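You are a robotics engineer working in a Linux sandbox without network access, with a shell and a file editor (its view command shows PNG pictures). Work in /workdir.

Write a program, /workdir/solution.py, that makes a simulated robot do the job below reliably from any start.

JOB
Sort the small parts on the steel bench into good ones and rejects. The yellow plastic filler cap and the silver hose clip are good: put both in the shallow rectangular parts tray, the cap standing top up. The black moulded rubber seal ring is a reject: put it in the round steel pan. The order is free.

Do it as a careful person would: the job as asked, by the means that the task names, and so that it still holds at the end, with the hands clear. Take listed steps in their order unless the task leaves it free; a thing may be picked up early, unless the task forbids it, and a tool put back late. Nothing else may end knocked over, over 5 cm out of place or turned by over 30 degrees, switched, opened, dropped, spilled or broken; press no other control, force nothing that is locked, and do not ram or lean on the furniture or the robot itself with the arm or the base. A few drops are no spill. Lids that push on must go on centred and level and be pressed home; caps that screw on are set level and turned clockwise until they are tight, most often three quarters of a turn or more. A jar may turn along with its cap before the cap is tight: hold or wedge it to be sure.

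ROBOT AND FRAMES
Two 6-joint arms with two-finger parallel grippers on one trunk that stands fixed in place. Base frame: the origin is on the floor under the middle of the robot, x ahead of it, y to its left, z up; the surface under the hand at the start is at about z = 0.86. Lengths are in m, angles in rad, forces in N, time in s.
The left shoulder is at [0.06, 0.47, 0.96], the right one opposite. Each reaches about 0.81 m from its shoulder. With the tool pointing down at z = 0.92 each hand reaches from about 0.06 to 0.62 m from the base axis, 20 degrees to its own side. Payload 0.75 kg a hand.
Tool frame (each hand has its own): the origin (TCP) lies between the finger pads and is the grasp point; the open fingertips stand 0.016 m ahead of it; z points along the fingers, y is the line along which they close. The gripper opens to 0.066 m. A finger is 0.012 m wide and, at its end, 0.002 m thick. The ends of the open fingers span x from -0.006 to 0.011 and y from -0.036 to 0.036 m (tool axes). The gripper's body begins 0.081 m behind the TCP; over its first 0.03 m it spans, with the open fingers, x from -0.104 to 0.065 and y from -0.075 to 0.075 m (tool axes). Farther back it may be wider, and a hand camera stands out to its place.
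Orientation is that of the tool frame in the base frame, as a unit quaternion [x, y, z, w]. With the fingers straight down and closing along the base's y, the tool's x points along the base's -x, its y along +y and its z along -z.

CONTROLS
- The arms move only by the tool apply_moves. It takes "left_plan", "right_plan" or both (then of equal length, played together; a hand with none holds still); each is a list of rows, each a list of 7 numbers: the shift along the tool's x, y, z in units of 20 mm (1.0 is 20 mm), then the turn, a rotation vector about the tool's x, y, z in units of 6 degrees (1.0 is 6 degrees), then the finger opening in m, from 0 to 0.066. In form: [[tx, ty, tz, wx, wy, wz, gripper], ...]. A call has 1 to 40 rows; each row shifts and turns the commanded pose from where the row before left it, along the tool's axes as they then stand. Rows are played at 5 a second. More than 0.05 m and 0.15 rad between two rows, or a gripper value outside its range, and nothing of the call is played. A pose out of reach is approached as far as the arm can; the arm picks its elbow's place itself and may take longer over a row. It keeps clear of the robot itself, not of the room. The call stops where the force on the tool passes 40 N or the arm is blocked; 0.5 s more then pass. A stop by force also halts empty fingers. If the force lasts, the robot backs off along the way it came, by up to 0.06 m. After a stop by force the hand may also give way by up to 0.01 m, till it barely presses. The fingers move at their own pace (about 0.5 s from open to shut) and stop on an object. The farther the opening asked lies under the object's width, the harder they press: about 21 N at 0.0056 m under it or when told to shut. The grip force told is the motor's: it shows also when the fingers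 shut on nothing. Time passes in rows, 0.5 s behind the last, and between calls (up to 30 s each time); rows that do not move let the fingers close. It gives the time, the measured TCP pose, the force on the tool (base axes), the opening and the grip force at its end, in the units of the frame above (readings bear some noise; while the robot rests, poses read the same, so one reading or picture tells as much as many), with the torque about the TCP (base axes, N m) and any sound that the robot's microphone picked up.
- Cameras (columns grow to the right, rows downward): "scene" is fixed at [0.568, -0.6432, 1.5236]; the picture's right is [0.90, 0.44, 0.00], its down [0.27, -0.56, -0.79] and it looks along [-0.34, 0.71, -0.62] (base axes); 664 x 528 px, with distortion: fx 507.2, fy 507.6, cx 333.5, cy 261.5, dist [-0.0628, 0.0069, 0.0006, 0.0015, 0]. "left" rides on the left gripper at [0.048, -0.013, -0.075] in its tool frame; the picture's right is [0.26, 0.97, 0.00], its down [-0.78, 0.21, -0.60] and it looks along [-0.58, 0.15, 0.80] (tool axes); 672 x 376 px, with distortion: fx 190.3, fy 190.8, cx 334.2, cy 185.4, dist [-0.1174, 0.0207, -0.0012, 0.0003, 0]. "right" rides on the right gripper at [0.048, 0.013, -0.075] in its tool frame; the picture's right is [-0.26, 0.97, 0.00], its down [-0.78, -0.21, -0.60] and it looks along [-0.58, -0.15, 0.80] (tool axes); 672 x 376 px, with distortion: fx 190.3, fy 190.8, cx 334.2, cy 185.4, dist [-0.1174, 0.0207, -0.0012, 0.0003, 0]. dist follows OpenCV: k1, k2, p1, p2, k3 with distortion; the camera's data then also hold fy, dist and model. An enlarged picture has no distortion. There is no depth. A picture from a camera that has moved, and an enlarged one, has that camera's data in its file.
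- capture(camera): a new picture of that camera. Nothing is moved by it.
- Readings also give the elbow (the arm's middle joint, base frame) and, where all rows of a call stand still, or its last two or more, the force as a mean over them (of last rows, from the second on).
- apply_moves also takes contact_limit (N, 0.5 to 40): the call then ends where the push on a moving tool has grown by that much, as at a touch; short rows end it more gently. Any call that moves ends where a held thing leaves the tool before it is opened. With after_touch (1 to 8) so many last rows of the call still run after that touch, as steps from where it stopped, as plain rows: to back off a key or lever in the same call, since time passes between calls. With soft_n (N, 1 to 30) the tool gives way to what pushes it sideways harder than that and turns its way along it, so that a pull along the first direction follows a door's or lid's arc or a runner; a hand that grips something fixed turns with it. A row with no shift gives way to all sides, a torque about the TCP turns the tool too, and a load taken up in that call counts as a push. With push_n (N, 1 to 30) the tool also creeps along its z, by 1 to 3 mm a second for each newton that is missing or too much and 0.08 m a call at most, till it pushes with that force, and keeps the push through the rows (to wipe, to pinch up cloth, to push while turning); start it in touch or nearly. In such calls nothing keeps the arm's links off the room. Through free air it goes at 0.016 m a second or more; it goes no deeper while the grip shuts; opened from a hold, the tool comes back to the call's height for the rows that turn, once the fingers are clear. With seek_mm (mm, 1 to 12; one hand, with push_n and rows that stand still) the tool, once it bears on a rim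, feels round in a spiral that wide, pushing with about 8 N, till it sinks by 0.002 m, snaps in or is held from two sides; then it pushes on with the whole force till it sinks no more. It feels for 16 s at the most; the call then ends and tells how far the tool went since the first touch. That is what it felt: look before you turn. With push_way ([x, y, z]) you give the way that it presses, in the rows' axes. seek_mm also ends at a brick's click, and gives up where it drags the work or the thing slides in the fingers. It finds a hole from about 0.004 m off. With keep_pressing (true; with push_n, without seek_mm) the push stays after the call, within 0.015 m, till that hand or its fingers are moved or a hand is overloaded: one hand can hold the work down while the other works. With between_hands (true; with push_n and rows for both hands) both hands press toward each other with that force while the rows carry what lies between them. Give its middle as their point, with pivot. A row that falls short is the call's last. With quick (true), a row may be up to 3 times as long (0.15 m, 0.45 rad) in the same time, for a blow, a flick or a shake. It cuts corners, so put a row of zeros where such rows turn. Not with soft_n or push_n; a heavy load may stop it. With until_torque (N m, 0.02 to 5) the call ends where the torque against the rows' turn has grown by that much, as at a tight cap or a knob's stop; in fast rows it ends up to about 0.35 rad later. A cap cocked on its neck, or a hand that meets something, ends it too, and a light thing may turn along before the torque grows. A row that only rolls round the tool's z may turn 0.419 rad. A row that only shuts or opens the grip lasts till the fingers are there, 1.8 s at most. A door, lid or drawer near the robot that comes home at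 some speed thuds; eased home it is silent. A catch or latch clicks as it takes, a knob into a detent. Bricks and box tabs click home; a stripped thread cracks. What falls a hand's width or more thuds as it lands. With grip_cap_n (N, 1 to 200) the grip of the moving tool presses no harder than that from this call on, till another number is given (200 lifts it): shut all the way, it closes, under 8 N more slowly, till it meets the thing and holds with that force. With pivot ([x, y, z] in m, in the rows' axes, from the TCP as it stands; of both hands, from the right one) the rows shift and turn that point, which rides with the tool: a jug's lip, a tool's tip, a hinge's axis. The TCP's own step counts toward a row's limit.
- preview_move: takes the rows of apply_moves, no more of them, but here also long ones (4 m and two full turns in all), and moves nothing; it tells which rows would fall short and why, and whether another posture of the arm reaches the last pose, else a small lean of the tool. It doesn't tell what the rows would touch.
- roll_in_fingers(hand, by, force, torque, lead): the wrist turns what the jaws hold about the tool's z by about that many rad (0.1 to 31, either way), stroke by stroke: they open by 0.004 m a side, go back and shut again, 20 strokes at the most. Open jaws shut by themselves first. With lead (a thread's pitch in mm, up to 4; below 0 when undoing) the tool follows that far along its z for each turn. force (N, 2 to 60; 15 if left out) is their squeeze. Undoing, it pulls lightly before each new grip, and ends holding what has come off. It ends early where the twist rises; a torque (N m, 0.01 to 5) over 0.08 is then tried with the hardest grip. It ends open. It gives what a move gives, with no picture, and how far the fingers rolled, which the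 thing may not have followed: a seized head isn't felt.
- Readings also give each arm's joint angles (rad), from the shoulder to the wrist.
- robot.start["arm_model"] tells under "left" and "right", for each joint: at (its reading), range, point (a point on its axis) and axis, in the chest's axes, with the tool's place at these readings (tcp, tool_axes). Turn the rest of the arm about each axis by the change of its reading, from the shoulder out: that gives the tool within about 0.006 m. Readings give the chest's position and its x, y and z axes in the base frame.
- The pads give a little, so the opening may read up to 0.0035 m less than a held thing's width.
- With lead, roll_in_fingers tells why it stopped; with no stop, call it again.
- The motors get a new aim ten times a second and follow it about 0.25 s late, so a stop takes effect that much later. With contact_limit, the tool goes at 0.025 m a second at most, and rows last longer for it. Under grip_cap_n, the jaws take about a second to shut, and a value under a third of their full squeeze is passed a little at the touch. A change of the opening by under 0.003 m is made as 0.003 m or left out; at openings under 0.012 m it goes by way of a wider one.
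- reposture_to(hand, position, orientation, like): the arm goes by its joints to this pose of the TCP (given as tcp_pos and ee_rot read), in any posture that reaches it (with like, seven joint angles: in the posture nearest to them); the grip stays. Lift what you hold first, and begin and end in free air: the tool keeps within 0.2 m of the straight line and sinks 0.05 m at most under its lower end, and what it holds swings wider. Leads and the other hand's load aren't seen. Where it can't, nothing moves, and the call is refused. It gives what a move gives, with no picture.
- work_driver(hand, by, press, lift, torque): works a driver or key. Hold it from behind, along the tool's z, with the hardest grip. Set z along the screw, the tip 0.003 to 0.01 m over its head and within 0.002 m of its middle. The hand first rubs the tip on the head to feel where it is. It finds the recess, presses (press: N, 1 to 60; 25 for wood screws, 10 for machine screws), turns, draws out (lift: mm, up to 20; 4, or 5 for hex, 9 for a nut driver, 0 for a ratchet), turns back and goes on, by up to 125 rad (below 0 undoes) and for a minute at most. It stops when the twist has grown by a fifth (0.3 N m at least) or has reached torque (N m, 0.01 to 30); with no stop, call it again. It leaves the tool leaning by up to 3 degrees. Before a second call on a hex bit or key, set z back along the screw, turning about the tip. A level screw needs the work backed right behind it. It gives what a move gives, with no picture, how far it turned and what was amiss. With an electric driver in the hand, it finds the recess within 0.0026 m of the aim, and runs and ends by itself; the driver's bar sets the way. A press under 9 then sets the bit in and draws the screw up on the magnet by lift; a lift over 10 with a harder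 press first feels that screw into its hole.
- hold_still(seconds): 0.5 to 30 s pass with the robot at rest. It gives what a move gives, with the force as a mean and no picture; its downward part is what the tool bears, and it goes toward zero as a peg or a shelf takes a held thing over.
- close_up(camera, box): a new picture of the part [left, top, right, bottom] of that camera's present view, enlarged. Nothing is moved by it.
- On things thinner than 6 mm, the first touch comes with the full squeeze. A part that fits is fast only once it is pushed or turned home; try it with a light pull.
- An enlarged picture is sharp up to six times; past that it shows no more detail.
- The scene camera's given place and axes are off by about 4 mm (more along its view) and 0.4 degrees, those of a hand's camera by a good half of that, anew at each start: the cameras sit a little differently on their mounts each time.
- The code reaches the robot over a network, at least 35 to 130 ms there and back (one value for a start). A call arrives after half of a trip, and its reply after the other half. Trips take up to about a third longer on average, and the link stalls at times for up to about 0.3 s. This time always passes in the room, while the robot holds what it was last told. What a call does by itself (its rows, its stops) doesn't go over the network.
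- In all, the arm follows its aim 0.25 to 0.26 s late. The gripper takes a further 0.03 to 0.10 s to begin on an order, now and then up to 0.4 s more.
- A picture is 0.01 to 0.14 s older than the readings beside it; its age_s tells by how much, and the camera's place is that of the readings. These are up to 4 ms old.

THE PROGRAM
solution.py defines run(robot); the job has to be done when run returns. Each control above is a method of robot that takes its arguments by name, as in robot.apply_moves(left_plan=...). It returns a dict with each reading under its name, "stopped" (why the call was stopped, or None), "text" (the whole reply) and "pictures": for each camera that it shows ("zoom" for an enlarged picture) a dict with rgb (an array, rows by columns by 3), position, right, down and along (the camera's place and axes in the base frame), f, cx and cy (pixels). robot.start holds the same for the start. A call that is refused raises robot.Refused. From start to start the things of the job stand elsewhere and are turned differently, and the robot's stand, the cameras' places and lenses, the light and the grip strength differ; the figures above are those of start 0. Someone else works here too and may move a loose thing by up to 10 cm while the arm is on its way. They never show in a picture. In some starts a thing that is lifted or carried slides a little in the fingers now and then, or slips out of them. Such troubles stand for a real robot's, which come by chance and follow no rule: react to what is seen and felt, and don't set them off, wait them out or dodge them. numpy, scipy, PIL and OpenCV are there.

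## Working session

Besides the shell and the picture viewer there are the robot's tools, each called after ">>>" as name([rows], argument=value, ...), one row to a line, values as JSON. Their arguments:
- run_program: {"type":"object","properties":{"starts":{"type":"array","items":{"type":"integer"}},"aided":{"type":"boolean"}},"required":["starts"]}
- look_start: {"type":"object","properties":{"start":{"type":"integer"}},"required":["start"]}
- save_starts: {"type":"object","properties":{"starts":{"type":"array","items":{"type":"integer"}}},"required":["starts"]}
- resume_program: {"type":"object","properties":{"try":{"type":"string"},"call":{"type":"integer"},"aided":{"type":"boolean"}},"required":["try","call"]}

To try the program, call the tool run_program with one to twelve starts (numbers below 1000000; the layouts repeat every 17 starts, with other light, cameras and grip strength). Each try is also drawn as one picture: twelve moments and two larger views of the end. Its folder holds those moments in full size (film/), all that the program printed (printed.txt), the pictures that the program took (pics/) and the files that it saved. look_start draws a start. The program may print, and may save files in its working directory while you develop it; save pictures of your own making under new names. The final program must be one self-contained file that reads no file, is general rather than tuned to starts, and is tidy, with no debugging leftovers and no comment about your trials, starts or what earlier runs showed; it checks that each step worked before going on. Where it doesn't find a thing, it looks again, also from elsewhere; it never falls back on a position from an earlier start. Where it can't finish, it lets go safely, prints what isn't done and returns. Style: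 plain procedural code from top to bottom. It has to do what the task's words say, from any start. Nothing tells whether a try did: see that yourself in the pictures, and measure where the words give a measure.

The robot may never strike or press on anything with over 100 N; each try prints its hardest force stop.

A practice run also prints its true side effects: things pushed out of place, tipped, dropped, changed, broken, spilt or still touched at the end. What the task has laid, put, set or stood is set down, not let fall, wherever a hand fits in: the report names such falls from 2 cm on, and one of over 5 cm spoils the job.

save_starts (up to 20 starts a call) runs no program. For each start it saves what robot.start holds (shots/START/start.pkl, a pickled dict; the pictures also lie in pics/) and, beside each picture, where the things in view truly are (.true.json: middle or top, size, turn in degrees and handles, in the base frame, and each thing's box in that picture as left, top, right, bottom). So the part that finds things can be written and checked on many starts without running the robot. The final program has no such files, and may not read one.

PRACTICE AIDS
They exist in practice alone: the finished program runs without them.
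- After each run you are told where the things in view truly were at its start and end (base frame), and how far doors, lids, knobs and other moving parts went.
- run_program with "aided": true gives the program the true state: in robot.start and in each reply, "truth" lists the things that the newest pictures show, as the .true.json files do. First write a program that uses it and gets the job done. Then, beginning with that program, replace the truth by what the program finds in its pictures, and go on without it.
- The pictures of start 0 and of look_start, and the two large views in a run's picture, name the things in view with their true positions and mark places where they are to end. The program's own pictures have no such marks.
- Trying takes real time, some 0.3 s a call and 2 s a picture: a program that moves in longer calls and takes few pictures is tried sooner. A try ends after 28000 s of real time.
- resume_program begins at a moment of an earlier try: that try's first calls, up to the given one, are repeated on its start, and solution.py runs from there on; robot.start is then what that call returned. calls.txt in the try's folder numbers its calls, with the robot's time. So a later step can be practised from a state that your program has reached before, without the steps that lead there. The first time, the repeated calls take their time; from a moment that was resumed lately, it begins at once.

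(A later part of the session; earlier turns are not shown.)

```bash
cd /workdir/dev; cat p5_job.py; cat devtail.py; cat x_drop.py
```

```text
# ---------------------------------------------------------------- the job

def search_by_hand(robot, now, name, things, last):
    """Looks for a thing from three sides at one place after another, the nearest to its last place first."""
    places = [np.array([x, y, BENCH]) for x in (0.25, 0.38, 0.51) for y in np.arange(-0.39, 0.53, 0.13)]
    if name in GOAL and "tray" in things:
        places += [things["tray"][:3] + along * heading(things["tray"][3]) for along in (-0.06, 0.06)]
    places.sort(key=lambda place: np.linalg.norm(place - last))
    places[:0] = [last] + [things["pan"][:3]] * (name == "seal" and "pan" in things)
    hand, best, best_proof = None, None, SEARCH_PROOF if name in GOAL else LEAST_PROOF[name]
    for count, place in enumerate(places):
        nearer = "left" if place[1] > 0 else "right"
        if hand not in (None, nearer):
            park(robot, now, hand)
        hand = nearer
        pictures = []
        for back, aside in ((0.0, 0.04), (0.05, 0.0), (0.0, -0.04)):
            move(robot, now, hand, aimed_at(hand, place, back, aside), FULL_GAP, 0.02, 0.035)
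            pictures.append(enlarge(robot, hand, capture(robot, hand), name, place, 0.1))
        thing, proof = examine(pictures, name, place, 0.075)
        if proof > best_proof and not on_other_part(name, thing, things):
            best, best_proof = np.array([*thing[:2], thing[2] if perched(thing) else BENCH, *thing[3:]]), proof
        if best is not None and best_proof > 0.7 - 0.03 * count:
            break
    park(robot, now, hand)
    return best


def survey(robot, now, earlier, set_down, failed, lost):
    """Where the things are now. What the scene camera leaves in doubt is looked at with a hand's camera."""
    for hand in SHOULDER:
        park(robot, now, hand)
    overview = capture(robot, "scene")
    things, sure = {}, set()
    for name in EDGES:
        windows = [BENCH_FRONT if name in GOAL else WHOLE_BENCH]
        if name in GOAL and "tray" in things:
            inside = things["tray"][:3] + [0, 0, FLOOR_THICKNESS], (0.12, 0.12)
            windows.insert(0 if name in set_down and GOAL[name] == "tray" else 1, inside)
        match = next(filter(None, (find(robot, overview, name, *window, things) for window in windows)), None)
        if match and (match["proof"] > SURE_PROOF or name not in set_down):
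            things[name] = read_off(name, [match])
            clear = match["proof"] > SURE_PROOF and not things[name][4]
            if name not in GOAL or clear and setbacks(name, failed) % 3 != 2:
                sure.add(name)
        elif name in set_down or name in earlier and name not in GOAL:
            things[name] = earlier[name]
            if name not in GOAL or set_down[name] and lies_in(things, name, GOAL[name]):
                sure.add(name)
    for name in ("pan", "tray", *GOAL):
        if name not in sure and name not in lost and setbacks(name, failed) < TRIES_A_PART:
            last = things.get(name, earlier.get(name, BENCH_FRONT[0]))
            thing = search_by_hand(robot, now, name, things, np.array([*last[:2], BENCH]))
            trace("found", name=name, thing=thing)
            if thing is None:
                lost.add(name)
            else:
                things[name] = thing
    for name in GOAL:
        if lies_in(things, name, "tray") or lies_in(things, name, "pan"):
            things[name][2] = BENCH + FLOOR_THICKNESS
    return things


def holds(now, job):
    least, most = HELD_GAP[job["name"]]
    return least < gap_of(now, job["hand"]) < most


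def pick_up(robot, now, job, things, bias):
    """Homes in on the part with the hand's camera and grips it; false if it isn't there or isn't held."""
    name, hand, gap, tilt = job["name"], job["hand"], job["gap"], job["tilt"]
    expected = shifted(things, bias[hand])[name]
    if not move(robot, now, hand, drawn_back(stance_for(job, expected, job["yaw"]), VIEW_HEIGHT), gap, 0.012, 0.03):
        return False
    part = look(robot, hand, name, expected, 0.035)
    if part is None:
        return False
    bias[hand] = part[:3] - things[name][:3]
    stance = stance_for(job, part, job["yaw"])
    if np.linalg.norm(part[:2] - expected[:2]) > 0.022 or np.linalg.norm(within_reach(hand, stance) - stance) > 0.003:
        return False
    hover = (drawn_back if tilt else raised)(stance, HEIGHT[name] + 0.012 + lift(name, tilt) / 2)
    if not move(robot, now, hand, hover, gap, 0.007, 0.02):
        return False
    part = look(robot, hand, name, part, 0.012)
    if part is None:
        return False
    bias[hand] = part[:3] - things[name][:3]
    above = lower(robot, now, hand, stance_for(job, part, job["yaw"]), gap, not (tilt or perched(things[name])))
    trace("touch", above=above)
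    if above > WALL_HEIGHT[name] - 0.002:
        return False
    set_gap(robot, now, hand, 0.0)
    trace("grip", gap=gap_of(now, hand))
    return holds(now, job)


def carry(robot, now, job, stance, things):
    """Lifts the part and brings it over the stance; false if it didn't get there."""
    hand, start = job["hand"], stance_of(now, job["hand"])
    start[2] = stance[2]
    above = raised(stance, carry_height(job, start, stance, things))
    rise(robot, now, hand, above[2], 0.0)
    return holds(now, job) and move(robot, now, hand, above, 0.0, 0.009, 0.02) and holds(now, job)


def carry_to_goal(robot, now, job, things, bias):
    seen = shifted(things, bias[job["hand"]])
    place = best_place(job, seen)
    return place if place and carry(robot, now, job, place[1], seen) else None


def bring_over(robot, now, job, things, bias):
    """Carries the part over its goal and follows that if it has been moved; gives the spot and stance, or None."""
    hand, goal = job["hand"], job["goal"]
    place = carry_to_goal(robot, now, job, things, bias)
    moved = new_place(robot, goal, things[goal]) if place and goal != "bench" else None
    if moved is not None:
        load = {name: things[name] for name in GOAL if lies_in(things, name, goal)}
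        things.update(shifted(load, [*(moved - things[goal])[:2], 0]), **{goal: moved})
        place = carry_to_goal(robot, now, job, things, bias)
    pan = look(robot, hand, goal, shifted(things, bias[hand])[goal], 0.04) if place and goal == "pan" else None
    if pan is not None:
        bias[hand] = pan[:3] - things[goal][:3]
        place = carry_to_goal(robot, now, job, things, bias)
    return place


def let_go(robot, now, hand):
    gap = min(gap_of(now, hand) + 0.014, FULL_GAP)
    set_gap(robot, now, hand, gap)
    rise(robot, now, hand, BENCH + 0.016 + VIEW_HEIGHT, gap)


def put_down(robot, now, job, things, bias):
    """Sets the held part down in its goal and gives the spot; where that fails, it goes back where it lay."""
    hand = job["hand"]
    origin = stance_of(now, hand)
    place = bring_over(robot, now, job, things, bias)
    if place:
        above = lower(robot, now, hand, place[1], 0.0)
        trace("set", above=above, gap=gap_of(now, hand))
        if above < (0.03 if job["goal"] == "bench" else 0.016) and holds(now, job):
            let_go(robot, now, hand)
            move(robot, now, hand, drawn_back(place[1], VIEW_HEIGHT), FULL_GAP, 0.015)
            return place[0]
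    trace("failed", held=holds(now, job))
    if not holds(now, job):
        things[job["name"]][:2] = (origin[:2] + stance_of(now, hand)[:2]) / 2
    elif carry(robot, now, job, origin, shifted(things, bias[hand])):
        lower(robot, now, hand, origin, 0.0)
    let_go(robot, now, hand)
    return None


def sort_parts(robot, now, todo):
    """Moves one part after another and keeps the list of those that are still to be done up to date."""
    bias = {hand: np.zeros(3) for hand in SHOULDER}
    things, set_down, failed, lost, bench = {}, {}, [], set(), None
    for remaining in range(ROUNDS, -1, -1):
        things = survey(robot, now, things, set_down, failed, lost)
        trace("survey", things=things)
        todo[:] = [name for name in GOAL if name not in set_down or not lies_in(things, name, GOAL[name]) or things[name][4]]
        if bench is None and things:
            bench = bench_spots(things)
        job = next_job(todo, things, bench, bias, failed) if remaining else None
        if job is None:
            return
        trace("job", job=job)
        name, hand = job["name"], job["hand"]
        set_down.pop(name, None)
        if pick_up(robot, now, job, things, bias):
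            spot = put_down(robot, now, job, things, bias)
        else:
            trace("nopick")
            let_go(robot, now, hand)
            spot = None
        if spot is None:
            failed.append(job)
            continue
        expected = np.array([*spot, 0.0, 0.0])
        part = look(robot, hand, name, expected, 0.025) if job["goal"] != "bench" else None
        things[name] = (expected if part is None else part) - [*bias[hand], 0, 0]
        set_down[name] = part is not None


def run(robot):
    now, todo = dict(robot.start), list(GOAL)
    try:
        sort_parts(robot, now, todo)
    except robot.Refused as refusal:
        print(f"Stopping, as the robot refused a call: {refusal}")
        for hand in SHOULDER:
            stance = stance_of(now, hand)
            if 0.003 < gap_of(now, hand) < 0.052:
                lower(robot, now, hand, raised(stance, BENCH + 0.016 - stance[2]), 0.0)
            let_go(robot, now, hand)
    for name in todo:
        print(f"Not done: the {name} is not set down in the {GOAL[name]}.")
    if not todo:
        print("Done: the cap and the clip are in the tray, the seal is in the pan.")


import pickle as _pk,time as _tm
_T0=_tm.time()
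_LOG=[];_TR=[];_S={'T':{},'raw':[],'t':0,'now':{}}
def trace(tag,**k):
    T={a:b.copy() for a,b in _S['T'].items()}
    _LOG.append(dict(tag=tag,T=T,raw=_S['raw'],t=_S['t'],now=dict(_S['now']),**{a:(dict((c,d.copy() if hasattr(d,'copy') else d) for c,d in b.items()) if isinstance(b,dict) else b) for a,b in k.items()}))
    r=lambda v:np.round(np.asarray(v)*1000).astype(int).tolist()
    if tag in('cand','look'):
        m=k['match'];n=k['name'];s=f"{k['camera']} {n} p={m['proof']:.2f} at {r(m['thing'][:3])} d={r(m['thing'][:3]-k['guess'][:3])} tilt {np.degrees(np.arccos(min(1,m['axes'][2,2]))):.0f}"
        if n in T:s+=f" true-err {r(m['thing'][:3]-T[n][:3])}"
    elif tag=='survey':s=' '.join(f"{n}{r(t[:2])}"+(f"e{r(t[:2]-T[n][:2])}" if n in T else '')+(f"y{np.degrees(wrap(t[3]-T[n][3])):.0f}" if n=='clip' and n in T else '') for n,t in k['things'].items())
    elif tag=='job':j=k['job'];s=f"{j['name']}->{j['goal']} {j['hand']} lean {np.degrees(j['lean']):.0f}{'%+.0f'%np.degrees(j['swing']) if j['tilt'] else ''} yaw {np.degrees(j['yaw']):.0f} shift {j['shift']} cost {j['cost']:.1f} total {j['total']:.1f}"
    elif tag=='examine':i=int(np.argmax(k['proofs']));s=k['name']+' '+' '.join('%.2f'%p for p in k['proofs'])+' | '+' '.join(f"{m['proof']:.2f}{r(m['thing'][:3])}y{np.degrees(m['thing'][3]):.0f}t{np.degrees(m['thing'][4]):.0f}" for m in k['options'][i])
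    elif tag=='found':t=k['thing'];s=k['name']+' '+('None' if t is None else f"{r(t[:2])}y{np.degrees(t[3]):.0f}t{np.degrees(t[4]):.0f}")+' true '+str([(x['centre'],x['tilt']) for x in _S['raw'] if NAMES.get(x['name'])==k['name'] and 'tilt' in x])
    elif tag=='shot':s=k['name']+' '+k['camera']
    else:s=' '.join(f"{a}={round(b*1000,1) if isinstance(b,float) else b}" for a,b in k.items())
    _TR.append(f"@{_S['t']} {tag.upper()} {s}")
class _Spy:
    def __init__(s,r):s.r=r;s.start=r.start;s.Refused=r.Refused;from_truth(r.start.get('truth',[]),_S['T'])
    def __getattr__(s,a):
        def f(**k):
            if _tm.time()-_T0>1500:raise RuntimeError('practice wall clock guard')
            o=getattr(s.r,a)(**k)
            if 't' in o:_S['t']=o['t']
            if a in('capture','close_up'):
                if 'truth' in o:from_truth(o['truth'],_S['T']);_S['raw']=o['truth']
                if a=='capture' and k['camera']=='scene':_LOG.append(dict(tag='capture',camera=k['camera'],pic=o['pictures'][k['camera']],T={x:y.copy() for x,y in _S['T'].items()},raw=_S['raw'],t=_S['t'],now=dict(_S['now'])))
            elif a=='apply_moves':
                _S['now']={x:y for x,y in o.items() if x.endswith(('tcp_pos','ee_rot','gap'))}
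                h='left' if 'left_plan' in k else 'right'
                _TR.append(f"    {o['t']} {h} n={len(k[h+'_plan'])} {o[h+'_tcp_pos']} gap {o[h+'_finger_gap']} F {o[h+'_wrist_force']} {'STOP '+str(o['stopped']) if o['stopped'] else ''} {'SHORT' if 'out of reach' in o['text'] else ''}")
            return o
        return f
_run=run
def run(robot):
    try:_run(_Spy(robot))
    finally:
        _pk.dump(_LOG,open('log.pkl','wb'));open('trace.txt','w').write('\n'.join(_TR)+'\n')

def _run(robot,_main=_run):
    now=dict(robot.start);bias={h:np.zeros(3) for h in SHOULDER}
    rng=np.random.default_rng(int(abs(sum(now['left_tcp_pos'])*1e4+now['pictures']['scene']['rgb'].sum()))%100000)
    things=survey(robot,now,{},{},[],set());B=bench_spots(things)
    for name in DROPS:
      for k in range(3):
        hand='left' if things[name][1]>0.05 else 'right'
        a=-30 if name!='seal' else 0
        opts=[g for h in SHOULDER for aa in (a,50) for g in best_grips(name,shifted(things,bias[h]),h,np.radians(aa),[])]
        job=dict(min(opts,key=lambda g:g['cost']+(3 if g['lean']>0.5 else 0)),goal='bench',total=0);hand=job['hand'];trace('job',job=job)
        if pick_up(robot,now,job,things,bias):
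            here=stance_of(now,hand);rise(robot,now,hand,0.985 if name=='seal' else 0.96,0.0)
            if name=='seal':
                p=things['pan'][:3]+bias[hand]+rng.uniform(0.04,0.085)*heading(rng.uniform(0,6.28));lean=rng.uniform(0,0.7);z=0.975
            else:
                u=rng.uniform(0,1);t=things['tray'];p=things[name][:3]*(1-u)+u*(t[:3]+[-0.04,rng.uniform(-.08,.08),0])+bias[hand]
                lean=np.radians(rng.uniform(50,62)) if job['lean']<0 else np.radians(-35);z=0.95
            st=stance_for(dict(job,lean=lean),p,job['yaw'] if name!='seal' else azimuth(hand,p));st[2]=z
            move(robot,now,hand,st,0.0,0.01)
            here=stance_of(now,hand)
            now.update(robot.apply_moves(**{hand+'_plan':[[0,0,0,0,(1.3 if job['lean']<0 else -1.3)*(name=='cap'),0,0.066]]*3}))
            let_go(robot,now,hand);park(robot,now,hand);things[name][:2]=p[:2];break
        let_go(robot,now,hand);things=survey(robot,now,things,{},[],set()) if k==0 and name==DROPS[0] else dict(things,**{name:(lambda m:read_off(name,[m]) if m else things[name])((park(robot,now,hand),find(robot,capture(robot,'scene'),name,things[name][:3],(0.12,0.12),{}))[1])})
    capture(robot,'scene')
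    trace('dropped',state=str([(NAMES[x['name']],x['centre'],x['tilt']) for x in _S['raw'] if NAMES.get(x['name']) in GOAL]))
    robot.start=now;_S['earlier']=things;_S['bench']=B;_main(robot)
DROPS=('seal','clip','cap')

_survey=survey
def survey(robot,now,earlier,*a):return _survey(robot,now,earlier or _S.get('earlier',{}),*a)
_bs=bench_spots
def bench_spots(things):return _S['bench'] if 'bench' in _S else _bs(things)
```

```bash
cd /workdir; ls; ls -d tries/* 2>/dev/null | tail -30; cat dev/rep.py; cat dev/truthlib.py
```

```text
boxerr.py
dev
fit0.py
lib0.py
mont.py
pics
runs
shots
show_truth.py
solution.py
start0
v1.py
v2.py
v3.py
v4.py
import sys,re,glob
for d in sorted(glob.glob(f'/workdir/runs/{sys.argv[1]}*/trace.txt')):
    o=[];tg=None
    for l in open(d):
        w=l.split()
        if l.startswith('@'):
            if w[1]=='JOB':o.append(f"\n    {w[0]} {w[2]} {w[3][0]}{w[5]} c{w[-1]}")
            elif w[1]=='LOOK':o.append(f"{w[2][0] if w[2]=='scene' else ''}{w[4][3:]}"+('(%s)'%l.split('d=[')[1].split(']')[0].replace(' ','') if max(abs(int(x)) for x in l.split('d=[')[1].split(']')[0].split(','))>14 else ''))
            elif w[1] in('TOUCH','GRIP','SET','FAILED','NOPICK'):o.append(w[1][0]+''.join(x.split('=')[1][:5]+',' for x in w[2:])[:-1]);tg=float(w[0][1:]) if w[1]=='GRIP' else tg
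            elif w[1]=='SURVEY':
                miss=[n for n in('pan','tray','cap','clip','seal') if n+'[' not in l]
                bad=[m for m in re.findall(r'(\w+)\[[^]]*\]e\[(-?\d+), (-?\d+)\]',l) if max(abs(int(m[1])),abs(int(m[2])))>22]
                if miss or bad:o.append(f"SURVEY{miss}{bad}")
            elif w[1]=='EXAMINE':o.append('ex%.2f'%max(map(float,l.split('|')[0].split()[3:])))
            elif w[1] in('FOUND','DROPPED'):o.append('\n  '+' '.join(w).replace(', ',','))
            elif w[1]=='CAND':
                if w[2]!='scene' and (not o or o[-1]!='hs'):o.append('hs')
            else:o.append(' '.join(w[1:]))
        elif 'STOP' in l:o.append(f"[{'LOST' if 'left the tool' in l else 'STOP'} t{w[0]} +{float(w[0])-(tg or 0):.0f}s z{w[5][:5]}]")
        elif 'SHORT' in l:o.append('short')
    print(d.split('/')[3],' '.join(o))
import json
NAMES={'oil filler cap':'cap','36 mm hose clip':'clip','72 mm oil seal':'seal','drip pan':'pan','parts tray':'tray','sponge':'sponge'}
def from_truth(lst,T=None):
    T={} if T is None else T
    for t in lst:
        k=NAMES.get(t['name'])
        if k and 'centre' in t:
            if k=='sponge':
                c=np.array(t['corners']);d=c[2]-c[1];T[k]=np.array([*t['centre'][:2],0.86,np.arctan2(d[1],d[0]),0]);continue
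            a=np.radians(t['yaw']);T[k]=np.array([*t['centre'][:2],t['foot_top_z'][0],a,0])
            if k=='clip':T[k][:2]-=0.005*np.array([np.cos(a),np.sin(a)])
    return T
def start_truth(s):
    T={}
    for c in('scene','left','right'):from_truth(json.load(open(f'/workdir/shots/{s}/pics/000_{c}.true.json'))['things'],T)
    T.setdefault('tray',T['cap']+[0.19,0,0,0,0])
    T.setdefault('sponge',np.array([T['tray'][0],T['tray'][1]-0.17,0.86,0,0]))
    return T
```

```bash
cd /workdir; ls runs | tail -12; python dev/rep.py 012 | sed -E 's/(ex0\.[0-9]+ ){6,}/ex.. /g; s/RIB [^]]*\][^]]*\]//g'
```

```text
009_start206
010_start14
010_start16
010_start9
011_start300
011_start301
011_start302
011_start303
012_start304
012_start305
012_start306
012_start307
012_start304 
    @5.8 seal->bench r0 c0.0 .84 .73 T0.4 G9.9 
    @39.8 clip->bench r-30 c0.0 .95 .90 T2.0 G32.4 
    @77.0 cap->bench r-30 c0.0 .95 .94 T0.8 G45.3 
  @108.2 DROPPED state=[('cap',[0.256,-0.211,0.873],0),('clip',[0.386,-0.212,0.866],0),('seal',[0.188,0.188,0.858],143)] ex.. ex0.29
012_start305 
    @5.9 seal->bench l0 c0.0 .77 .69 T-1.4 G11.5 
    @37.2 clip->bench r-30 c0.0 .95 .94 T4.1 G32.2 
    @68.0 cap->bench r-30 c0.0 .96 .94 T4.7 G45.8 
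  @103.9 DROPPED state=[('cap',[0.483,-0.082,0.877],152),('clip',[0.307,-0.235,0.866],180),('seal',[0.421,0.18,0.865],180)] ex0.88 
  @131.5 FOUND cap [482,-91]y-136t151 true [([0.483,-0.082,0.877],152)] SURVEY[][('sponge', '-26', '-14')] 
    @131.5 cap->bench r50-61 c42.3 .71 .88 T18.2 N ex0.87 
  @184.3 FOUND cap [477,-89]y-134t151 true [([0.477,-0.08,0.877],152)] SURVEY[][('sponge', '-26', '-14')] 
    @184.3 cap->bench r15+0 c43.4 .94(-3,-16,3) .70 T0.2 G45.5 S-8.5,45.5 ex0.86 
  @256.8 FOUND cap [317,-96]y-133t147 true [([0.316,-0.084,0.874],151)] SURVEY[][('sponge', '-26', '-14')] 
    @256.8 cap->bench r25-56 c18.1 .67 .60 T-1.4 G45.3 S0.6,45.3 short short ex0.82  
  @325.9 FOUND cap [317,-130]y-107t86 true [([0.319,-0.123,0.884],90)] 
    @325.9 cap->bench r25-57 c1.9 .92 .90 T0.8 G46.7 S-3.3,45.3 short short 
    @364.7 cap->tray r5 c0.4 .97 .95 T3.8 G46.0 [LOST t388.7 +3s z0.918] FFalse ex0.95 
  @429.0 FOUND cap [324,-136]y0t0 true [([0.325,-0.123,0.873],0)] 
    @429.0 cap->tray r5 c0.4 .96 .96 T4.3 G45.5 s.77 s.77 S4.3,45.3 .81 ex0.95 
  @498.6 FOUND cap [502,-162]y0t0 true [([0.506,-0.152,0.876],0)] 
    @498.6 seal->pan l0 c0.9 .71 .62 T2.3 G11.7 s.45 s.50 .51 S5.5,11.5 .75 ex0.93 
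  @569.8 FOUND cap [502,-162]y0t0 true [([0.506,-0.152,0.876],0)] 
    @569.8 clip->tray r20 c1.3 .94 .88 T4.4 G34.7 s.62 s.74(0,-17,0) S1.8,34.7 .93 ex0.92 
  @645.3 FOUND cap [499,-163]y0t0 true [([0.503,-0.153,0.876],0)]
012_start306 
    @5.7 seal->bench l0 c0.0 .69 .66 T-2.7 G11.8 
    @36.5 clip->bench r-30 c0.0 .94 .91 T4.1 G32.6 
    @68.6 cap->bench r-30 c0.0 .97 .06 
    @86.5 cap->bench r-30 c0.0 .92 .94 T4.4 G46.6 
  @119.5 DROPPED state=[('cap',[0.365,-0.155,0.873],180),('clip',[0.457,-0.185,0.882],128),('seal',[0.329,0.217,0.869],180)] ex0.93 
  @151.6 FOUND cap [368,-151]y0t180 true [([0.365,-0.155,0.873],180)] ex0.75 
  @178.8 FOUND clip [455,-187]y-2t51 true [([0.457,-0.185,0.882],128)] ex0.81 
  @207.3 FOUND seal [332,222]y0t0 true [([0.329,0.217,0.869],180)] 
    @207.3 clip->bench r-15+39 c2.9 .80 .79 T0.9 G47.8 S10.8,0.0 FFalse short ex0.91 
  @286.6 FOUND cap [368,-151]y-0t180 true [([0.365,-0.155,0.873],180)] ex0.44 ex0.80 
  @342.4 FOUND seal [241,320]y-0t0 true [([0.237,0.314,0.869],180)] 
    @342.4 cap->bench r-35+89 c16.7 .99 .97 T-2.1 G46.1 S-2.8,46.1 ex0.81  
  @414.1 FOUND cap [519,-76]y50t92 true [([0.516,-0.076,0.883],90)] ex0.82 
  @444.5 FOUND seal [240,320]y0t0 true [([0.237,0.314,0.869],180)] 
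    @444.5 cap->bench r20+1 c15.6 .88 .88 T0.0 G45.4 S-3.1,45.4 ex0.80  
  @514.2 FOUND cap [525,-126]y49t93 true [([0.522,-0.125,0.884],90)] ex0.82 
  @542.6 FOUND seal [240,320]y0t0 true [([0.237,0.314,0.869],180)] 
    @542.6 cap->bench r5+47 c5.6 .84 .85 T-0.4 G45.4 S-4.1,45.4 ex0.81 
  @615.6 FOUND seal [240,320]y0t0 true [([0.237,0.314,0.869],180)] 
    @615.6 cap->tray r20 c0.6 .95 .91 T2.0 G46.6 s.69 s.68 S1.5,46.3 .93 ex0.82 
  @691.4 FOUND seal [240,320]y-0t0 true [([0.237,0.314,0.869],180)] 
    @691.4 seal->pan l0 c1.5 .81 .67 T-2.8 G9.1 s.74 s.74 .54 S1.8,8.9 .78 
    @735.1 clip->tray l5 c1.9 .86 .79 T-2.9 G36.7 s.11 s.40(-65,106,0) S-0.5,35.5 .76 ex0.36 ex0.81 
  @859.7 FOUND seal [245,468]y-0t0 true [([0.245,0.463,0.869],180)]
012_start307 
    @6.0 seal->bench l0 c0.0 .88(-1,15,2) .70 T-0.8 G8.6 
    @35.2 clip->bench r-30 c0.0 .93 .90 T4.7 G32.5 
    @69.3 cap->bench l-30 c0.0 .97 .94 T-2.4 G46.0 
  @107.8 DROPPED state=[('cap',[0.346,0.043,0.873],0),('clip',[0.482,-0.138,0.866],0),('seal',[0.397,0.3,0.869],180)] 
    @107.8 cap->tray l30 c2.4 .95(1,16,-5) .95 T0.3 G46.0 s.79 s.77 S-0.3,45.5 .95 
    @155.5 seal->pan l0 c3.0 .79 .66 T-2.1 G11.7 s.71 s.71 .57 S3.1,11.7 .79 
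    @200.9 clip->tray r35 c4.3 .91 .90 T4.0 G42.1 s.74 s.73 S-6.3,42.1 .88
```

```bash
cd /workdir/runs; ls 012_start307; awk '/@155.5 JOB/,/@200.9 JOB/' 012_start307/trace.txt | cut -c1-170 | grep -v CAND; echo; awk '/@691.4 JOB/,/@735.1 JOB/' 012_start306/trace.txt | cut -c1-170 | grep -v CAND
```

```text
calls.txt
film
film.png
log.pkl
pics
printed.txt
solution.py
trace.txt
@155.5 JOB seal->pan left lean 0 yaw 5 shift 0.03 cost 2.1 total 3.0
    163.4 left n=12 [0.4003, 0.2892, 0.9654] gap 0.033 F [-12.0, 7.0, -2.0]  
@163.4 LOOK left seal p=0.79 at [390, 304, 866] d=[-5, -9, 7] tilt 2 true-err [-7, 4, 2]
    165.2 left n=4 [0.4029, 0.272, 0.9071] gap 0.033 F [1.5, -0.9, 6.6]  
    166.1 left n=1 [0.3968, 0.272, 0.9022] gap 0.033 F [1.8, 0.1, 3.8]  
@166.1 LOOK left seal p=0.66 at [393, 304, 866] d=[3, 0, 0] tilt 2 true-err [-4, 4, 2]
    167.4 left n=2 [0.3979, 0.2731, 0.8938] gap 0.033 F [1.7, -2.2, 6.0]  
    168.2 left n=1 [0.3994, 0.274, 0.8882] gap 0.033 F [1.7, -1.6, 6.6]  
    169.0 left n=1 [0.3992, 0.276, 0.8846] gap 0.033 F [0.3, -0.6, 5.2]  
    169.8 left n=1 [0.3987, 0.2767, 0.8805] gap 0.033 F [-3.5, 1.7, 4.5]  
    170.6 left n=1 [0.3989, 0.2765, 0.8801] gap 0.0333 F [-11.3, 5.8, 8.7]  
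    171.4 left n=1 [0.4011, 0.2752, 0.8804] gap 0.0338 F [0.1, -0.3, 18.9]  
    172.2 left n=1 [0.401, 0.2753, 0.8804] gap 0.0335 F [-1.5, 1.4, 8.2]  
@172.2 TOUCH above=-2.1
    173.6 left n=3 [0.4011, 0.2757, 0.8804] gap 0.0117 F [-9.1, 6.7, 2.8]  
@173.6 GRIP gap=11.7
    175.0 left n=4 [0.3975, 0.2763, 0.9022] gap 0.0117 F [1.1, 0.3, -9.5]  
    176.0 left n=2 [0.4002, 0.2757, 0.9207] gap 0.0117 F [0.2, -0.7, -9.8]  
    177.2 left n=3 [0.4016, 0.2761, 0.9708] gap 0.0117 F [1.2, -0.8, -9.4]  
    178.6 left n=4 [0.3923, 0.2858, 0.979] gap 0.0117 F [14.1, -8.8, 0.9]  
@178.6 LOOK scene pan p=0.71 at [392, 284, 860] d=[0, -9, 0] tilt 0 true-err [-4, -3, 0]
@178.6 LOOK scene pan p=0.71 at [392, 283, 860] d=[1, -10, 0] tilt 0 true-err [-4, -4, 0]
@178.6 LOOK left pan p=0.57 at [390, 292, 858] d=[-2, -6, -6] tilt 1 true-err [-6, 5, -2]
    180.3 left n=3 [0.3933, 0.2842, 0.978] gap 0.0117 F [2.1, -1.4, 3.4]  
    181.1 left n=1 [0.3934, 0.2833, 0.9669] gap 0.0117 F [-5.9, 4.2, 0.2]  
    182.1 left n=2 [0.3966, 0.2814, 0.9553] gap 0.0117 F [0.7, -1.0, 5.6]  
    183.1 left n=2 [0.395, 0.2822, 0.9402] gap 0.0117 F [2.5, -0.4, 6.3]  
    184.1 left n=2 [0.3949, 0.2818, 0.9248] gap 0.0117 F [1.9, -1.8, 5.4]  
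    185.1 left n=2 [0.3957, 0.282, 0.91] gap 0.0117 F [1.8, -1.7, 6.7]  
    186.1 left n=2 [0.3948, 0.2827, 0.895] gap 0.0117 F [1.5, -2.5, 5.8]  
    187.1 left n=2 [0.395, 0.2828, 0.885] gap 0.0117 F [1.8, -1.7, 5.7]  
    187.9 left n=1 [0.3955, 0.2826, 0.8808] gap 0.0117 F [2.1, -1.7, 6.0]  
    188.7 left n=1 [0.3956, 0.2828, 0.8801] gap 0.0117 F [5.0, -2.5, 14.3]  
    189.4 left n=1 [0.3958, 0.2827, 0.88] gap 0.0117 F [4.5, -1.9, 22.2]  
    190.2 left n=1 [0.3958, 0.2826, 0.88] gap 0.0117 F [0.8, 0.5, 11.5]  
@190.2 SET above=3.1 gap=11.7
    192.5 left n=3 [0.3955, 0.2823, 0.8802] gap 0.0255 F [-1.8, 0.0, -0.7]  
    193.8 left n=4 [0.3911, 0.2848, 0.9011] gap 0.0255 F [-1.2, 0.0, -9.8]  
    194.8 left n=2 [0.3944, 0.2818, 0.9212] gap 0.0255 F [1.7, -2.2, -6.8]  
    195.8 left n=2 [0.3952, 0.2829, 0.9609] gap 0.0255 F [0.6, 0.0, -8.6]  
    197.1 left n=1 [0.3955, 0.2818, 0.9644] gap 0.0655 F [-0.6, 0.0, -8.8]  
@197.1 LOOK left seal p=0.79 at [386, 313, 866] d=[-4, 1, 5] tilt 2 true-err [-6, 4, 2]
    198.3 left n=1 [0.3949, 0.2828, 0.9718] gap 0.0655 F [0.9, -0.2, -9.1]  
    200.9 left n=10 [0.2599, 0.5293, 1.1191] gap 0.0655 F [1.8, 1.2, -7.4]  
@200.9 SURVEY pan[393, 283]e[-3, -5] tray[568, 17]e[-1, -3] cap[580, 62]e[-1, -1] seal[388, 307]e[-4, -2] clip[488, -141]e[1, -2]y1
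@200.9 JOB clip->tray right lean 35 yaw 68 shift -0.005 cost 2.3 total 4.3

@691.4 JOB seal->pan left lean 0 yaw -20 shift 0.03 cost 0.6 total 1.5
    696.0 left n=10 [0.2376, 0.2949, 0.9689] gap 0.0331 F [-1.6, 1.9, 4.0]  
@696.0 LOOK left seal p=0.81 at [239, 319, 866] d=[-1, -1, 3] tilt 1 true-err [2, 5, 2]
    697.7 left n=4 [0.2349, 0.2861, 0.9061] gap 0.0331 F [0.9, -0.2, 8.2]  
@697.7 LOOK left seal p=0.67 at [239, 318, 866] d=[0, -1, 0] tilt 1 true-err [2, 4, 2]
    699.1 left n=2 [0.2328, 0.2873, 0.8918] gap 0.0331 F [2.4, 0.2, 8.1]  
    699.8 left n=1 [0.2319, 0.2877, 0.8865] gap 0.0331 F [1.6, -0.4, 7.5]  
    700.7 left n=1 [0.2321, 0.2885, 0.8832] gap 0.0331 F [1.3, -2.2, 7.5]  
    701.4 left n=1 [0.2322, 0.2887, 0.8807] gap 0.0331 F [0.9, -0.6, 7.8]  
    702.2 left n=1 [0.2326, 0.2884, 0.8793] gap 0.0334 F [-0.5, 0.0, 20.4]  
    703.0 left n=1 [0.2328, 0.2883, 0.8792] gap 0.0336 F [0.9, -0.3, 33.0]  
    703.7 left n=1 [0.2329, 0.2883, 0.8792] gap 0.0336 F [-4.9, 5.8, 34.8]  
    704.5 left n=1 [0.2329, 0.2883, 0.8792] gap 0.0331 F [-5.8, 6.8, 18.2]  
@704.5 TOUCH above=-2.8
    705.8 left n=3 [0.2335, 0.2891, 0.8792] gap 0.0091 F [0.2, 3.4, 18.9]  
@705.8 GRIP gap=9.1
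    707.2 left n=4 [0.2281, 0.2922, 0.9047] gap 0.0091 F [0.2, -0.6, -11.5]  
    708.2 left n=2 [0.233, 0.2889, 0.9187] gap 0.0091 F [0.8, -0.2, -11.2]  
    709.3 left n=3 [0.234, 0.2885, 0.9719] gap 0.0091 F [0.5, -1.5, -9.1]  
    711.9 left n=10 [0.2276, 0.2914, 0.977] gap 0.0091 F [9.9, -8.9, -0.7]  
@711.9 LOOK scene pan p=0.74 at [226, 299, 860] d=[-6, -8, 0] tilt 0 true-err [4, -1, 0]
@711.9 LOOK scene pan p=0.74 at [226, 299, 860] d=[-6, -8, 0] tilt 0 true-err [4, -1, 0]
@711.9 LOOK left pan p=0.54 at [226, 306, 858] d=[-5, 1, -5] tilt 3 true-err [4, 6, -2]
    713.4 left n=1 [0.2171, 0.2951, 0.9677] gap 0.0091 F [8.8, -9.4, 2.7]  
    714.4 left n=2 [0.2173, 0.2947, 0.9585] gap 0.0091 F [1.8, -3.0, 6.9]  
    715.3 left n=2 [0.2185, 0.2942, 0.944] gap 0.0091 F [0.5, -0.6, 7.3]  
    716.3 left n=2 [0.2173, 0.2948, 0.9291] gap 0.0091 F [0.3, -1.0, 8.6]  
    717.2 left n=2 [0.2183, 0.2946, 0.9141] gap 0.0091 F [1.5, 0.7, 6.3]  
    718.2 left n=2 [0.2186, 0.2942, 0.8988] gap 0.0091 F [0.6, -0.1, 7.8]  
    719.1 left n=2 [0.2184, 0.2946, 0.8875] gap 0.0091 F [0.1, -0.9, 7.5]  
    719.9 left n=1 [0.2188, 0.2937, 0.8829] gap 0.0091 F [2.1, -0.8, 8.0]  
    720.6 left n=1 [0.2173, 0.2946, 0.8796] gap 0.0091 F [-1.1, 0.1, 5.3]  
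    721.4 left n=1 [0.2176, 0.2945, 0.8791] gap 0.0089 F [-4.2, 2.7, 21.8]  
    722.2 left n=1 [0.2185, 0.2935, 0.8791] gap 0.0089 F [-4.9, 3.8, 33.9]  
    722.9 left n=1 [0.2185, 0.2935, 0.8791] gap 0.0089 F [-5.1, 1.2, 19.2]  
@722.9 SET above=1.8 gap=8.9
    725.6 left n=3 [0.218, 0.2928, 0.8794] gap 0.0228 F [-1.2, 1.1, 0.4]  
    726.9 left n=4 [0.215, 0.2976, 0.906] gap 0.0228 F [0.9, 0.1, -11.2]  
    728.0 left n=2 [0.2185, 0.2937, 0.9207] gap 0.0228 F [1.5, 0.2, -12.3]  
    728.9 left n=2 [0.218, 0.2927, 0.9598] gap 0.0228 F [0.7, -1.7, -9.3]  
    730.2 left n=1 [0.218, 0.294, 0.9637] gap 0.0655 F [1.5, -2.4, -10.2]  
@730.2 LOOK left seal p=0.78 at [249, 311, 866] d=[3, 5, 4] tilt 1 true-err [4, 6, 2]
    731.3 left n=1 [0.2179, 0.2945, 0.974] gap 0.0655 F [0.7, -1.4, -10.1]  
    735.1 left n=16 [0.2563, 0.5297, 1.1214] gap 0.0655 F [-8.2, -3.1, -11.7]  
@735.1 SURVEY pan[234, 298]e[5, -2] tray[311, 95]e[2, -1] sponge[517, -257]e[-3, -4] cap[349, 66]e[2, -2] seal[256, 313]e[11, 8] clip[313, 1]e[-1, -1]y1
@735.1 JOB clip->tray left lean 5 yaw -42 shift 0.0 cost 1.9 total 1.9
```

```bash
cd /workdir/runs; awk '/@207.3 JOB/,/@286.6 FOUND/' 012_start306/trace.txt | cut -c1-170 | grep -v CAND | head -70;  awk '/@735.1 JOB/,/@859.7 FOUND/' 012_start306/trace.txt | cut -c1-170 | grep -v CAND | head -70; grep '@207.3 SURVEY\|@735.1 SURVEY' 012_start306/trace.txt
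```

```text
@207.3 JOB clip->bench right lean -15+39 yaw -2 shift 0.0 cost 2.9 total 2.9
    212.9 right n=15 [0.4836, -0.1904, 0.9766] gap 0.0655 F [-22.2, -13.0, -6.4]  
@212.9 LOOK right clip p=0.80 at [458, -190, 866] d=[3, -3, 3] tilt 51 true-err [3, -1, 8]
    214.5 right n=3 [0.4728, -0.1921, 0.9038] gap 0.0655 F [25.7, 14.7, -0.1]  
    215.3 right n=1 [0.4716, -0.1892, 0.9232] gap 0.0655 F [24.0, 15.1, 1.7]  
@215.3 LOOK right clip p=0.79 at [457, -191, 864] d=[-1, 0, -1] tilt 52 true-err [1, -1, 6]
    216.7 right n=2 [0.4691, -0.1905, 0.908] gap 0.0655 F [24.5, 13.7, -0.3]  
    217.6 right n=2 [0.4664, -0.1909, 0.8988] gap 0.0655 F [23.1, 13.1, -0.8]  
    218.4 right n=1 [0.4653, -0.1913, 0.8955] gap 0.0655 F [22.7, 13.3, -0.3]  
    219.1 right n=1 [0.4642, -0.1907, 0.8924] gap 0.0655 F [23.8, 13.9, -0.8]  
@219.1 TOUCH above=0.9
    225.1 right n=3 [0.4635, -0.1899, 0.8937] gap 0.0478 F [9.1, 5.6, -4.5]  
@225.1 GRIP gap=47.8
    226.5 right n=4 [0.4617, -0.1913, 0.9231] gap 0.048 F [3.5, 1.0, -11.2]  
    227.4 right n=2 [0.464, -0.1901, 0.9674] gap 0.0485 F [2.4, 1.3, -9.8]  
    230.6 right n=12 [0.3302, -0.0127, 0.9695] gap 0.0497 F [11.2, 19.2, -2.0]  
    232.1 right n=2 [0.327, -0.0082, 0.9665] gap 0.0 F [7.1, 12.2, 2.0]  
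    232.8 right n=1 [0.3267, -0.0087, 0.9661] gap 0.0 F [-1.2, -0.9, -4.5]  
    233.6 right n=1 [0.3262, -0.0103, 0.9663] gap 0.0 F [-6.7, -11.5, -5.4]  
    234.3 right n=1 [0.3286, -0.0102, 0.9687] gap 0.0 F [-7.7, -14.5, -3.5]  
    235.1 right n=1 [0.3287, -0.0102, 0.9684] gap 0.0 F [-3.0, -4.9, 3.3]  
    235.8 right n=1 [0.3295, -0.01, 0.9628] gap 0.0 F [-8.9, -15.8, -2.6]  
    236.8 right n=2 [0.3303, -0.0079, 0.953] gap 0.0 F [0.4, 2.5, 6.5]  
    237.8 right n=2 [0.3292, -0.0096, 0.9374] gap 0.0 F [0.5, 2.0, 6.2]  
    238.7 right n=2 [0.3303, -0.0101, 0.9227] gap 0.0 F [2.1, 2.3, 5.4]  
    239.7 right n=2 [0.3291, -0.0102, 0.908] gap 0.0 F [1.8, 1.0, 6.0]  
    240.7 right n=2 [0.3297, -0.0091, 0.8953] gap 0.0 F [2.6, 1.4, 7.2]  
    241.4 right n=1 [0.3308, -0.0075, 0.893] gap 0.0 F [2.3, 1.6, 9.9]  
    242.2 right n=1 [0.3309, -0.0071, 0.8923] gap 0.0 F [3.7, 3.7, 14.9]  
    242.9 right n=1 [0.3309, -0.0071, 0.8923] gap 0.0 F [6.7, 7.2, 14.4]  
    243.7 right n=1 [0.3302, -0.0077, 0.8925] gap 0.0 F [2.7, 1.2, 13.6]  
    244.4 right n=1 [0.3301, -0.0078, 0.8925] gap 0.0 F [4.8, 5.5, 16.8]  
    245.4 right n=2 [0.3265, -0.012, 0.8919] gap 0.0 F [-2.3, -4.6, 7.3]  
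@245.4 SET above=10.8 gap=0.0
@245.4 FAILED held=False
    246.8 right n=3 [0.327, -0.0125, 0.8922] gap 0.0139 F [3.1, 5.1, 2.3]  SHORT
    248.2 right n=4 [0.3207, -0.0216, 0.897] gap 0.0139 F [-0.1, 1.0, -9.4]  
    249.5 right n=4 [0.3253, -0.0119, 0.9321] gap 0.0139 F [1.4, 0.2, -9.2]  
    250.5 right n=2 [0.3264, -0.0112, 0.9613] gap 0.0139 F [0.2, 1.9, -9.1]  
    251.4 right n=2 [0.3268, -0.0115, 0.9753] gap 0.0139 F [-0.5, 2.3, -8.6]  
    255.2 right n=16 [0.2549, -0.5328, 1.1167] gap 0.066 F [-6.1, 3.0, -9.2]  
    266.8 right n=27 [0.3889, -0.1912, 1.0305] gap 0.066 F [-14.1, -10.6, -6.9]  
    270.8 right n=16 [0.3256, -0.1888, 1.0215] gap 0.066 F [12.2, 10.4, 3.8]  
    274.6 right n=16 [0.3263, -0.1315, 1.0406] gap 0.066 F [-7.7, -15.0, -6.6]  
@274.6 EXAMINE cap 0.91 0.85 0.87 0.72 0.87 0.56 0.67 0.60 0.77 0.39 0.88 0.67 0.13 0.10 | 0.91[369, -148, 869]y-0t0 0.94[370, -153, 871]y-0t0 0.88[364, -153, 873]y-0t0
    286.6 right n=12 [0.2577, -0.5262, 1.1169] gap 0.066 F [-5.2, 2.0, -8.9]  
@286.6 FOUND cap [368, -151]y-0t180 true [([0.365, -0.155, 0.873], 180)]
@735.1 JOB clip->tray left lean 5 yaw -42 shift 0.0 cost 1.9 total 1.9
    746.8 left n=19 [0.308, 0.0085, 0.9603] gap 0.0557 F [-10.0, 20.7, -5.8]  
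@746.8 LOOK left clip p=0.86 at [316, 6, 863] d=[10, 6, 2] tilt 2 true-err [3, 4, 0]
    748.4 left n=3 [0.3179, -0.0006, 0.9091] gap 0.0557 F [1.7, -3.7, 6.3]  
    749.1 left n=1 [0.3189, 0.0026, 0.9021] gap 0.0557 F [4.1, -10.0, 7.6]  
@749.1 LOOK left clip p=0.79 at [315, 6, 864] d=[-1, 0, 1] tilt 1 true-err [1, 5, 1]
    750.5 left n=2 [0.3185, 0.004, 0.8932] gap 0.0557 F [1.6, -5.2, 6.3]  
    751.2 left n=1 [0.3181, 0.0049, 0.8868] gap 0.0557 F [2.2, -3.8, 6.0]  
    752.0 left n=1 [0.3173, 0.0044, 0.8828] gap 0.0557 F [1.1, -2.6, 6.6]  
    752.7 left n=1 [0.3173, 0.004, 0.8802] gap 0.0557 F [1.8, -4.0, 6.4]  
    753.5 left n=1 [0.3178, 0.0036, 0.878] gap 0.0557 F [3.5, -7.5, 11.4]  
    754.2 left n=1 [0.3178, 0.0036, 0.8779] gap 0.0557 F [6.2, -11.9, 17.5]  
    755.0 left n=1 [0.3178, 0.0036, 0.8779] gap 0.0557 F [4.2, -9.7, 16.5]  
    755.8 left n=1 [0.3177, 0.0037, 0.878] gap 0.0557 F [-4.5, 9.1, 6.0]  
@755.8 TOUCH above=-2.9
    761.7 left n=3 [0.3168, 0.003, 0.8778] gap 0.0367 F [-3.1, 5.9, 6.8]  
@761.7 GRIP gap=36.7
    763.1 left n=4 [0.3141, 0.0082, 0.8914] gap 0.036 F [-4.7, 8.1, -11.1]  
    764.3 left n=3 [0.3171, 0.0045, 0.9066] gap 0.0358 F [0.6, -0.4, -13.3]  
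    765.1 left n=1 [0.3179, 0.0023, 0.9205] gap 0.0358 F [8.3, -14.4, -7.2]  
    765.8 left n=1 [0.3162, 0.0038, 0.933] gap 0.0358 F [0.9, 0.0, -14.0]  
    767.8 left n=7 [0.2916, 0.1248, 0.948] gap 0.0374 F [11.0, -18.9, -1.0]  
    768.5 left n=1 [0.2899, 0.1293, 0.9427] gap 0.0377 F [7.0, -13.0, 0.4]  
@768.5 LOOK scene tray p=0.11 at [311, 92, 860] d=[1, -4, 0] tilt 0 true-err [-5, -128, 0]
@768.5 LOOK scene tray p=0.40 at [246, 201, 860] d=[-65, 106, 0] tilt 0 true-err [-70, -19, 0]
    770.5 left n=3 [0.2888, 0.1337, 0.9576] gap 0.0372 F [0.7, -1.6, -14.1]  
    771.5 left n=2 [0.2909, 0.1296, 0.9711] gap 0.0362 F [3.0, -1.0, -13.1]  
    773.6 left n=8 [0.193, 0.1656, 0.9769] gap 0.0355 F [7.5, -15.8, -2.8]  
    774.4 left n=1 [0.1912, 0.1686, 0.9739] gap 0.0355 F [3.8, -13.9, 0.0]  
    775.4 left n=2 [0.1932, 0.1705, 0.9666] gap 0.0355 F [0.5, -6.4, 4.9]  
    776.3 left n=2 [0.1939, 0.1708, 0.954] gap 0.0355 F [0.9, -3.0, 7.2]  
    777.3 left n=2 [0.1939, 0.1703, 0.9392] gap 0.0355 F [0.9, -2.3, 6.2]  
    778.2 left n=2 [0.1936, 0.1698, 0.9239] gap 0.0355 F [0.9, -2.1, 6.4]  
    779.2 left n=2 [0.1937, 0.1701, 0.908] gap 0.0355 F [1.3, -2.2, 5.1]  
    780.2 left n=2 [0.1936, 0.17, 0.8933] gap 0.0355 F [1.1, -2.0, 5.4]  
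    780.9 left n=1 [0.1933, 0.1698, 0.8862] gap 0.0355 F [1.6, -2.0, 5.3]  
    781.7 left n=1 [0.1928, 0.1702, 0.883] gap 0.0355 F [1.5, -2.5, 5.3]  
    782.4 left n=1 [0.1929, 0.1697, 0.881] gap 0.0355 F [0.4, -1.3, 6.9]  
    783.2 left n=1 [0.1931, 0.1696, 0.8803] gap 0.0355 F [2.5, -1.9, 17.7]  
    784.1 left n=1 [0.1932, 0.1691, 0.8803] gap 0.0355 F [-0.1, 1.1, 21.8]  
    784.8 left n=1 [0.1931, 0.169, 0.88] gap 0.0355 F [-1.6, 3.6, 10.0]  
@784.8 SET above=-0.5 gap=35.5
    787.0 left n=3 [0.1931, 0.169, 0.8799] gap 0.0494 F [0.2, -3.7, 2.0]  
    788.4 left n=4 [0.1899, 0.1733, 0.9039] gap 0.0494 F [0.4, -1.0, -11.1]  
    789.5 left n=2 [0.1934, 0.1702, 0.9199] gap 0.0494 F [-1.2, -0.7, -10.9]  
    790.4 left n=2 [0.1931, 0.1688, 0.9607] gap 0.0494 F [0.3, -1.1, -9.4]  
    791.7 left n=1 [0.1949, 0.174, 0.9698] gap 0.0655 F [3.8, -8.9, -4.1]  
@791.7 LOOK left clip p=0.76 at [197, 171, 864] d=[3, -2, 0] tilt 1 true-err [5, 8, 1]
    796.8 left n=21 [0.2561, 0.5338, 1.1186] gap 0.0655 F [-7.4, -4.4, -11.0]  
    804.1 left n=8 [0.2323, 0.2875, 1.0308] gap 0.0655 F [-5.8, 9.4, -5.4]  
    808.0 left n=16 [0.2189, 0.3382, 1.029] gap 0.0655 F [8.0, -8.2, 6.8]  
    811.9 left n=16 [0.2771, 0.3459, 1.0293] gap 0.0655 F [-10.7, 3.3, -7.4]  
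@811.9 EXAMINE seal 0.26 0.22 0.28 0.31 0.28 0.28 0.36 0.23 0.34 0.29 0.23 0.24 0.21 0.18 | 0.36[196, 346, 846]y-14t73 0.55[196, 347, 848]y-16t69 0.29[189, 345, 854]y-14t
    833.0 left n=37 [0.2402, 0.4026, 1.0299] gap 0.0655 F [-8.1, 5.0, -8.3]  
    836.9 left n=16 [0.1986, 0.4478, 1.0307] gap 0.0655 F [6.7, -2.1, 5.2]  
    840.8 left n=16 [0.2477, 0.4811, 1.0285] gap 0.0655 F [-9.0, -1.6, -8.3]  
@840.8 EXAMINE seal 0.81 0.80 0.52 0.50 0.44 0.41 0.40 0.41 0.25 0.38 0.60 0.54 0.28 0.34 | 0.81[249, 467, 868]y-0t0 0.81[244, 469, 864]y0t0 0.80[243, 469, 864]y-0t0
    859.7 left n=21 [0.2604, 0.5294, 1.1199] gap 0.0655 F [-8.4, -3.4, -11.2]  
@859.7 FOUND seal [245, 468]y-0t0 true [([0.245, 0.463, 0.869], 180)]
@207.3 SURVEY pan[327, 207]e[4, -1] tray[521, -83]e[1, -3] sponge[517, -254]e[-3, -4] cap[368, -151]e[3, 4] seal[332, 222]e[3, 5] clip[455, -187]e[0, 2]y-71
@735.1 SURVEY pan[234, 298]e[5, -2] tray[311, 95]e[2, -1] sponge[517, -257]e[-3, -4] cap[349, 66]e[2, -2] seal[256, 313]e[11, 8] clip[313, 1]e[-1, -1]y1
```

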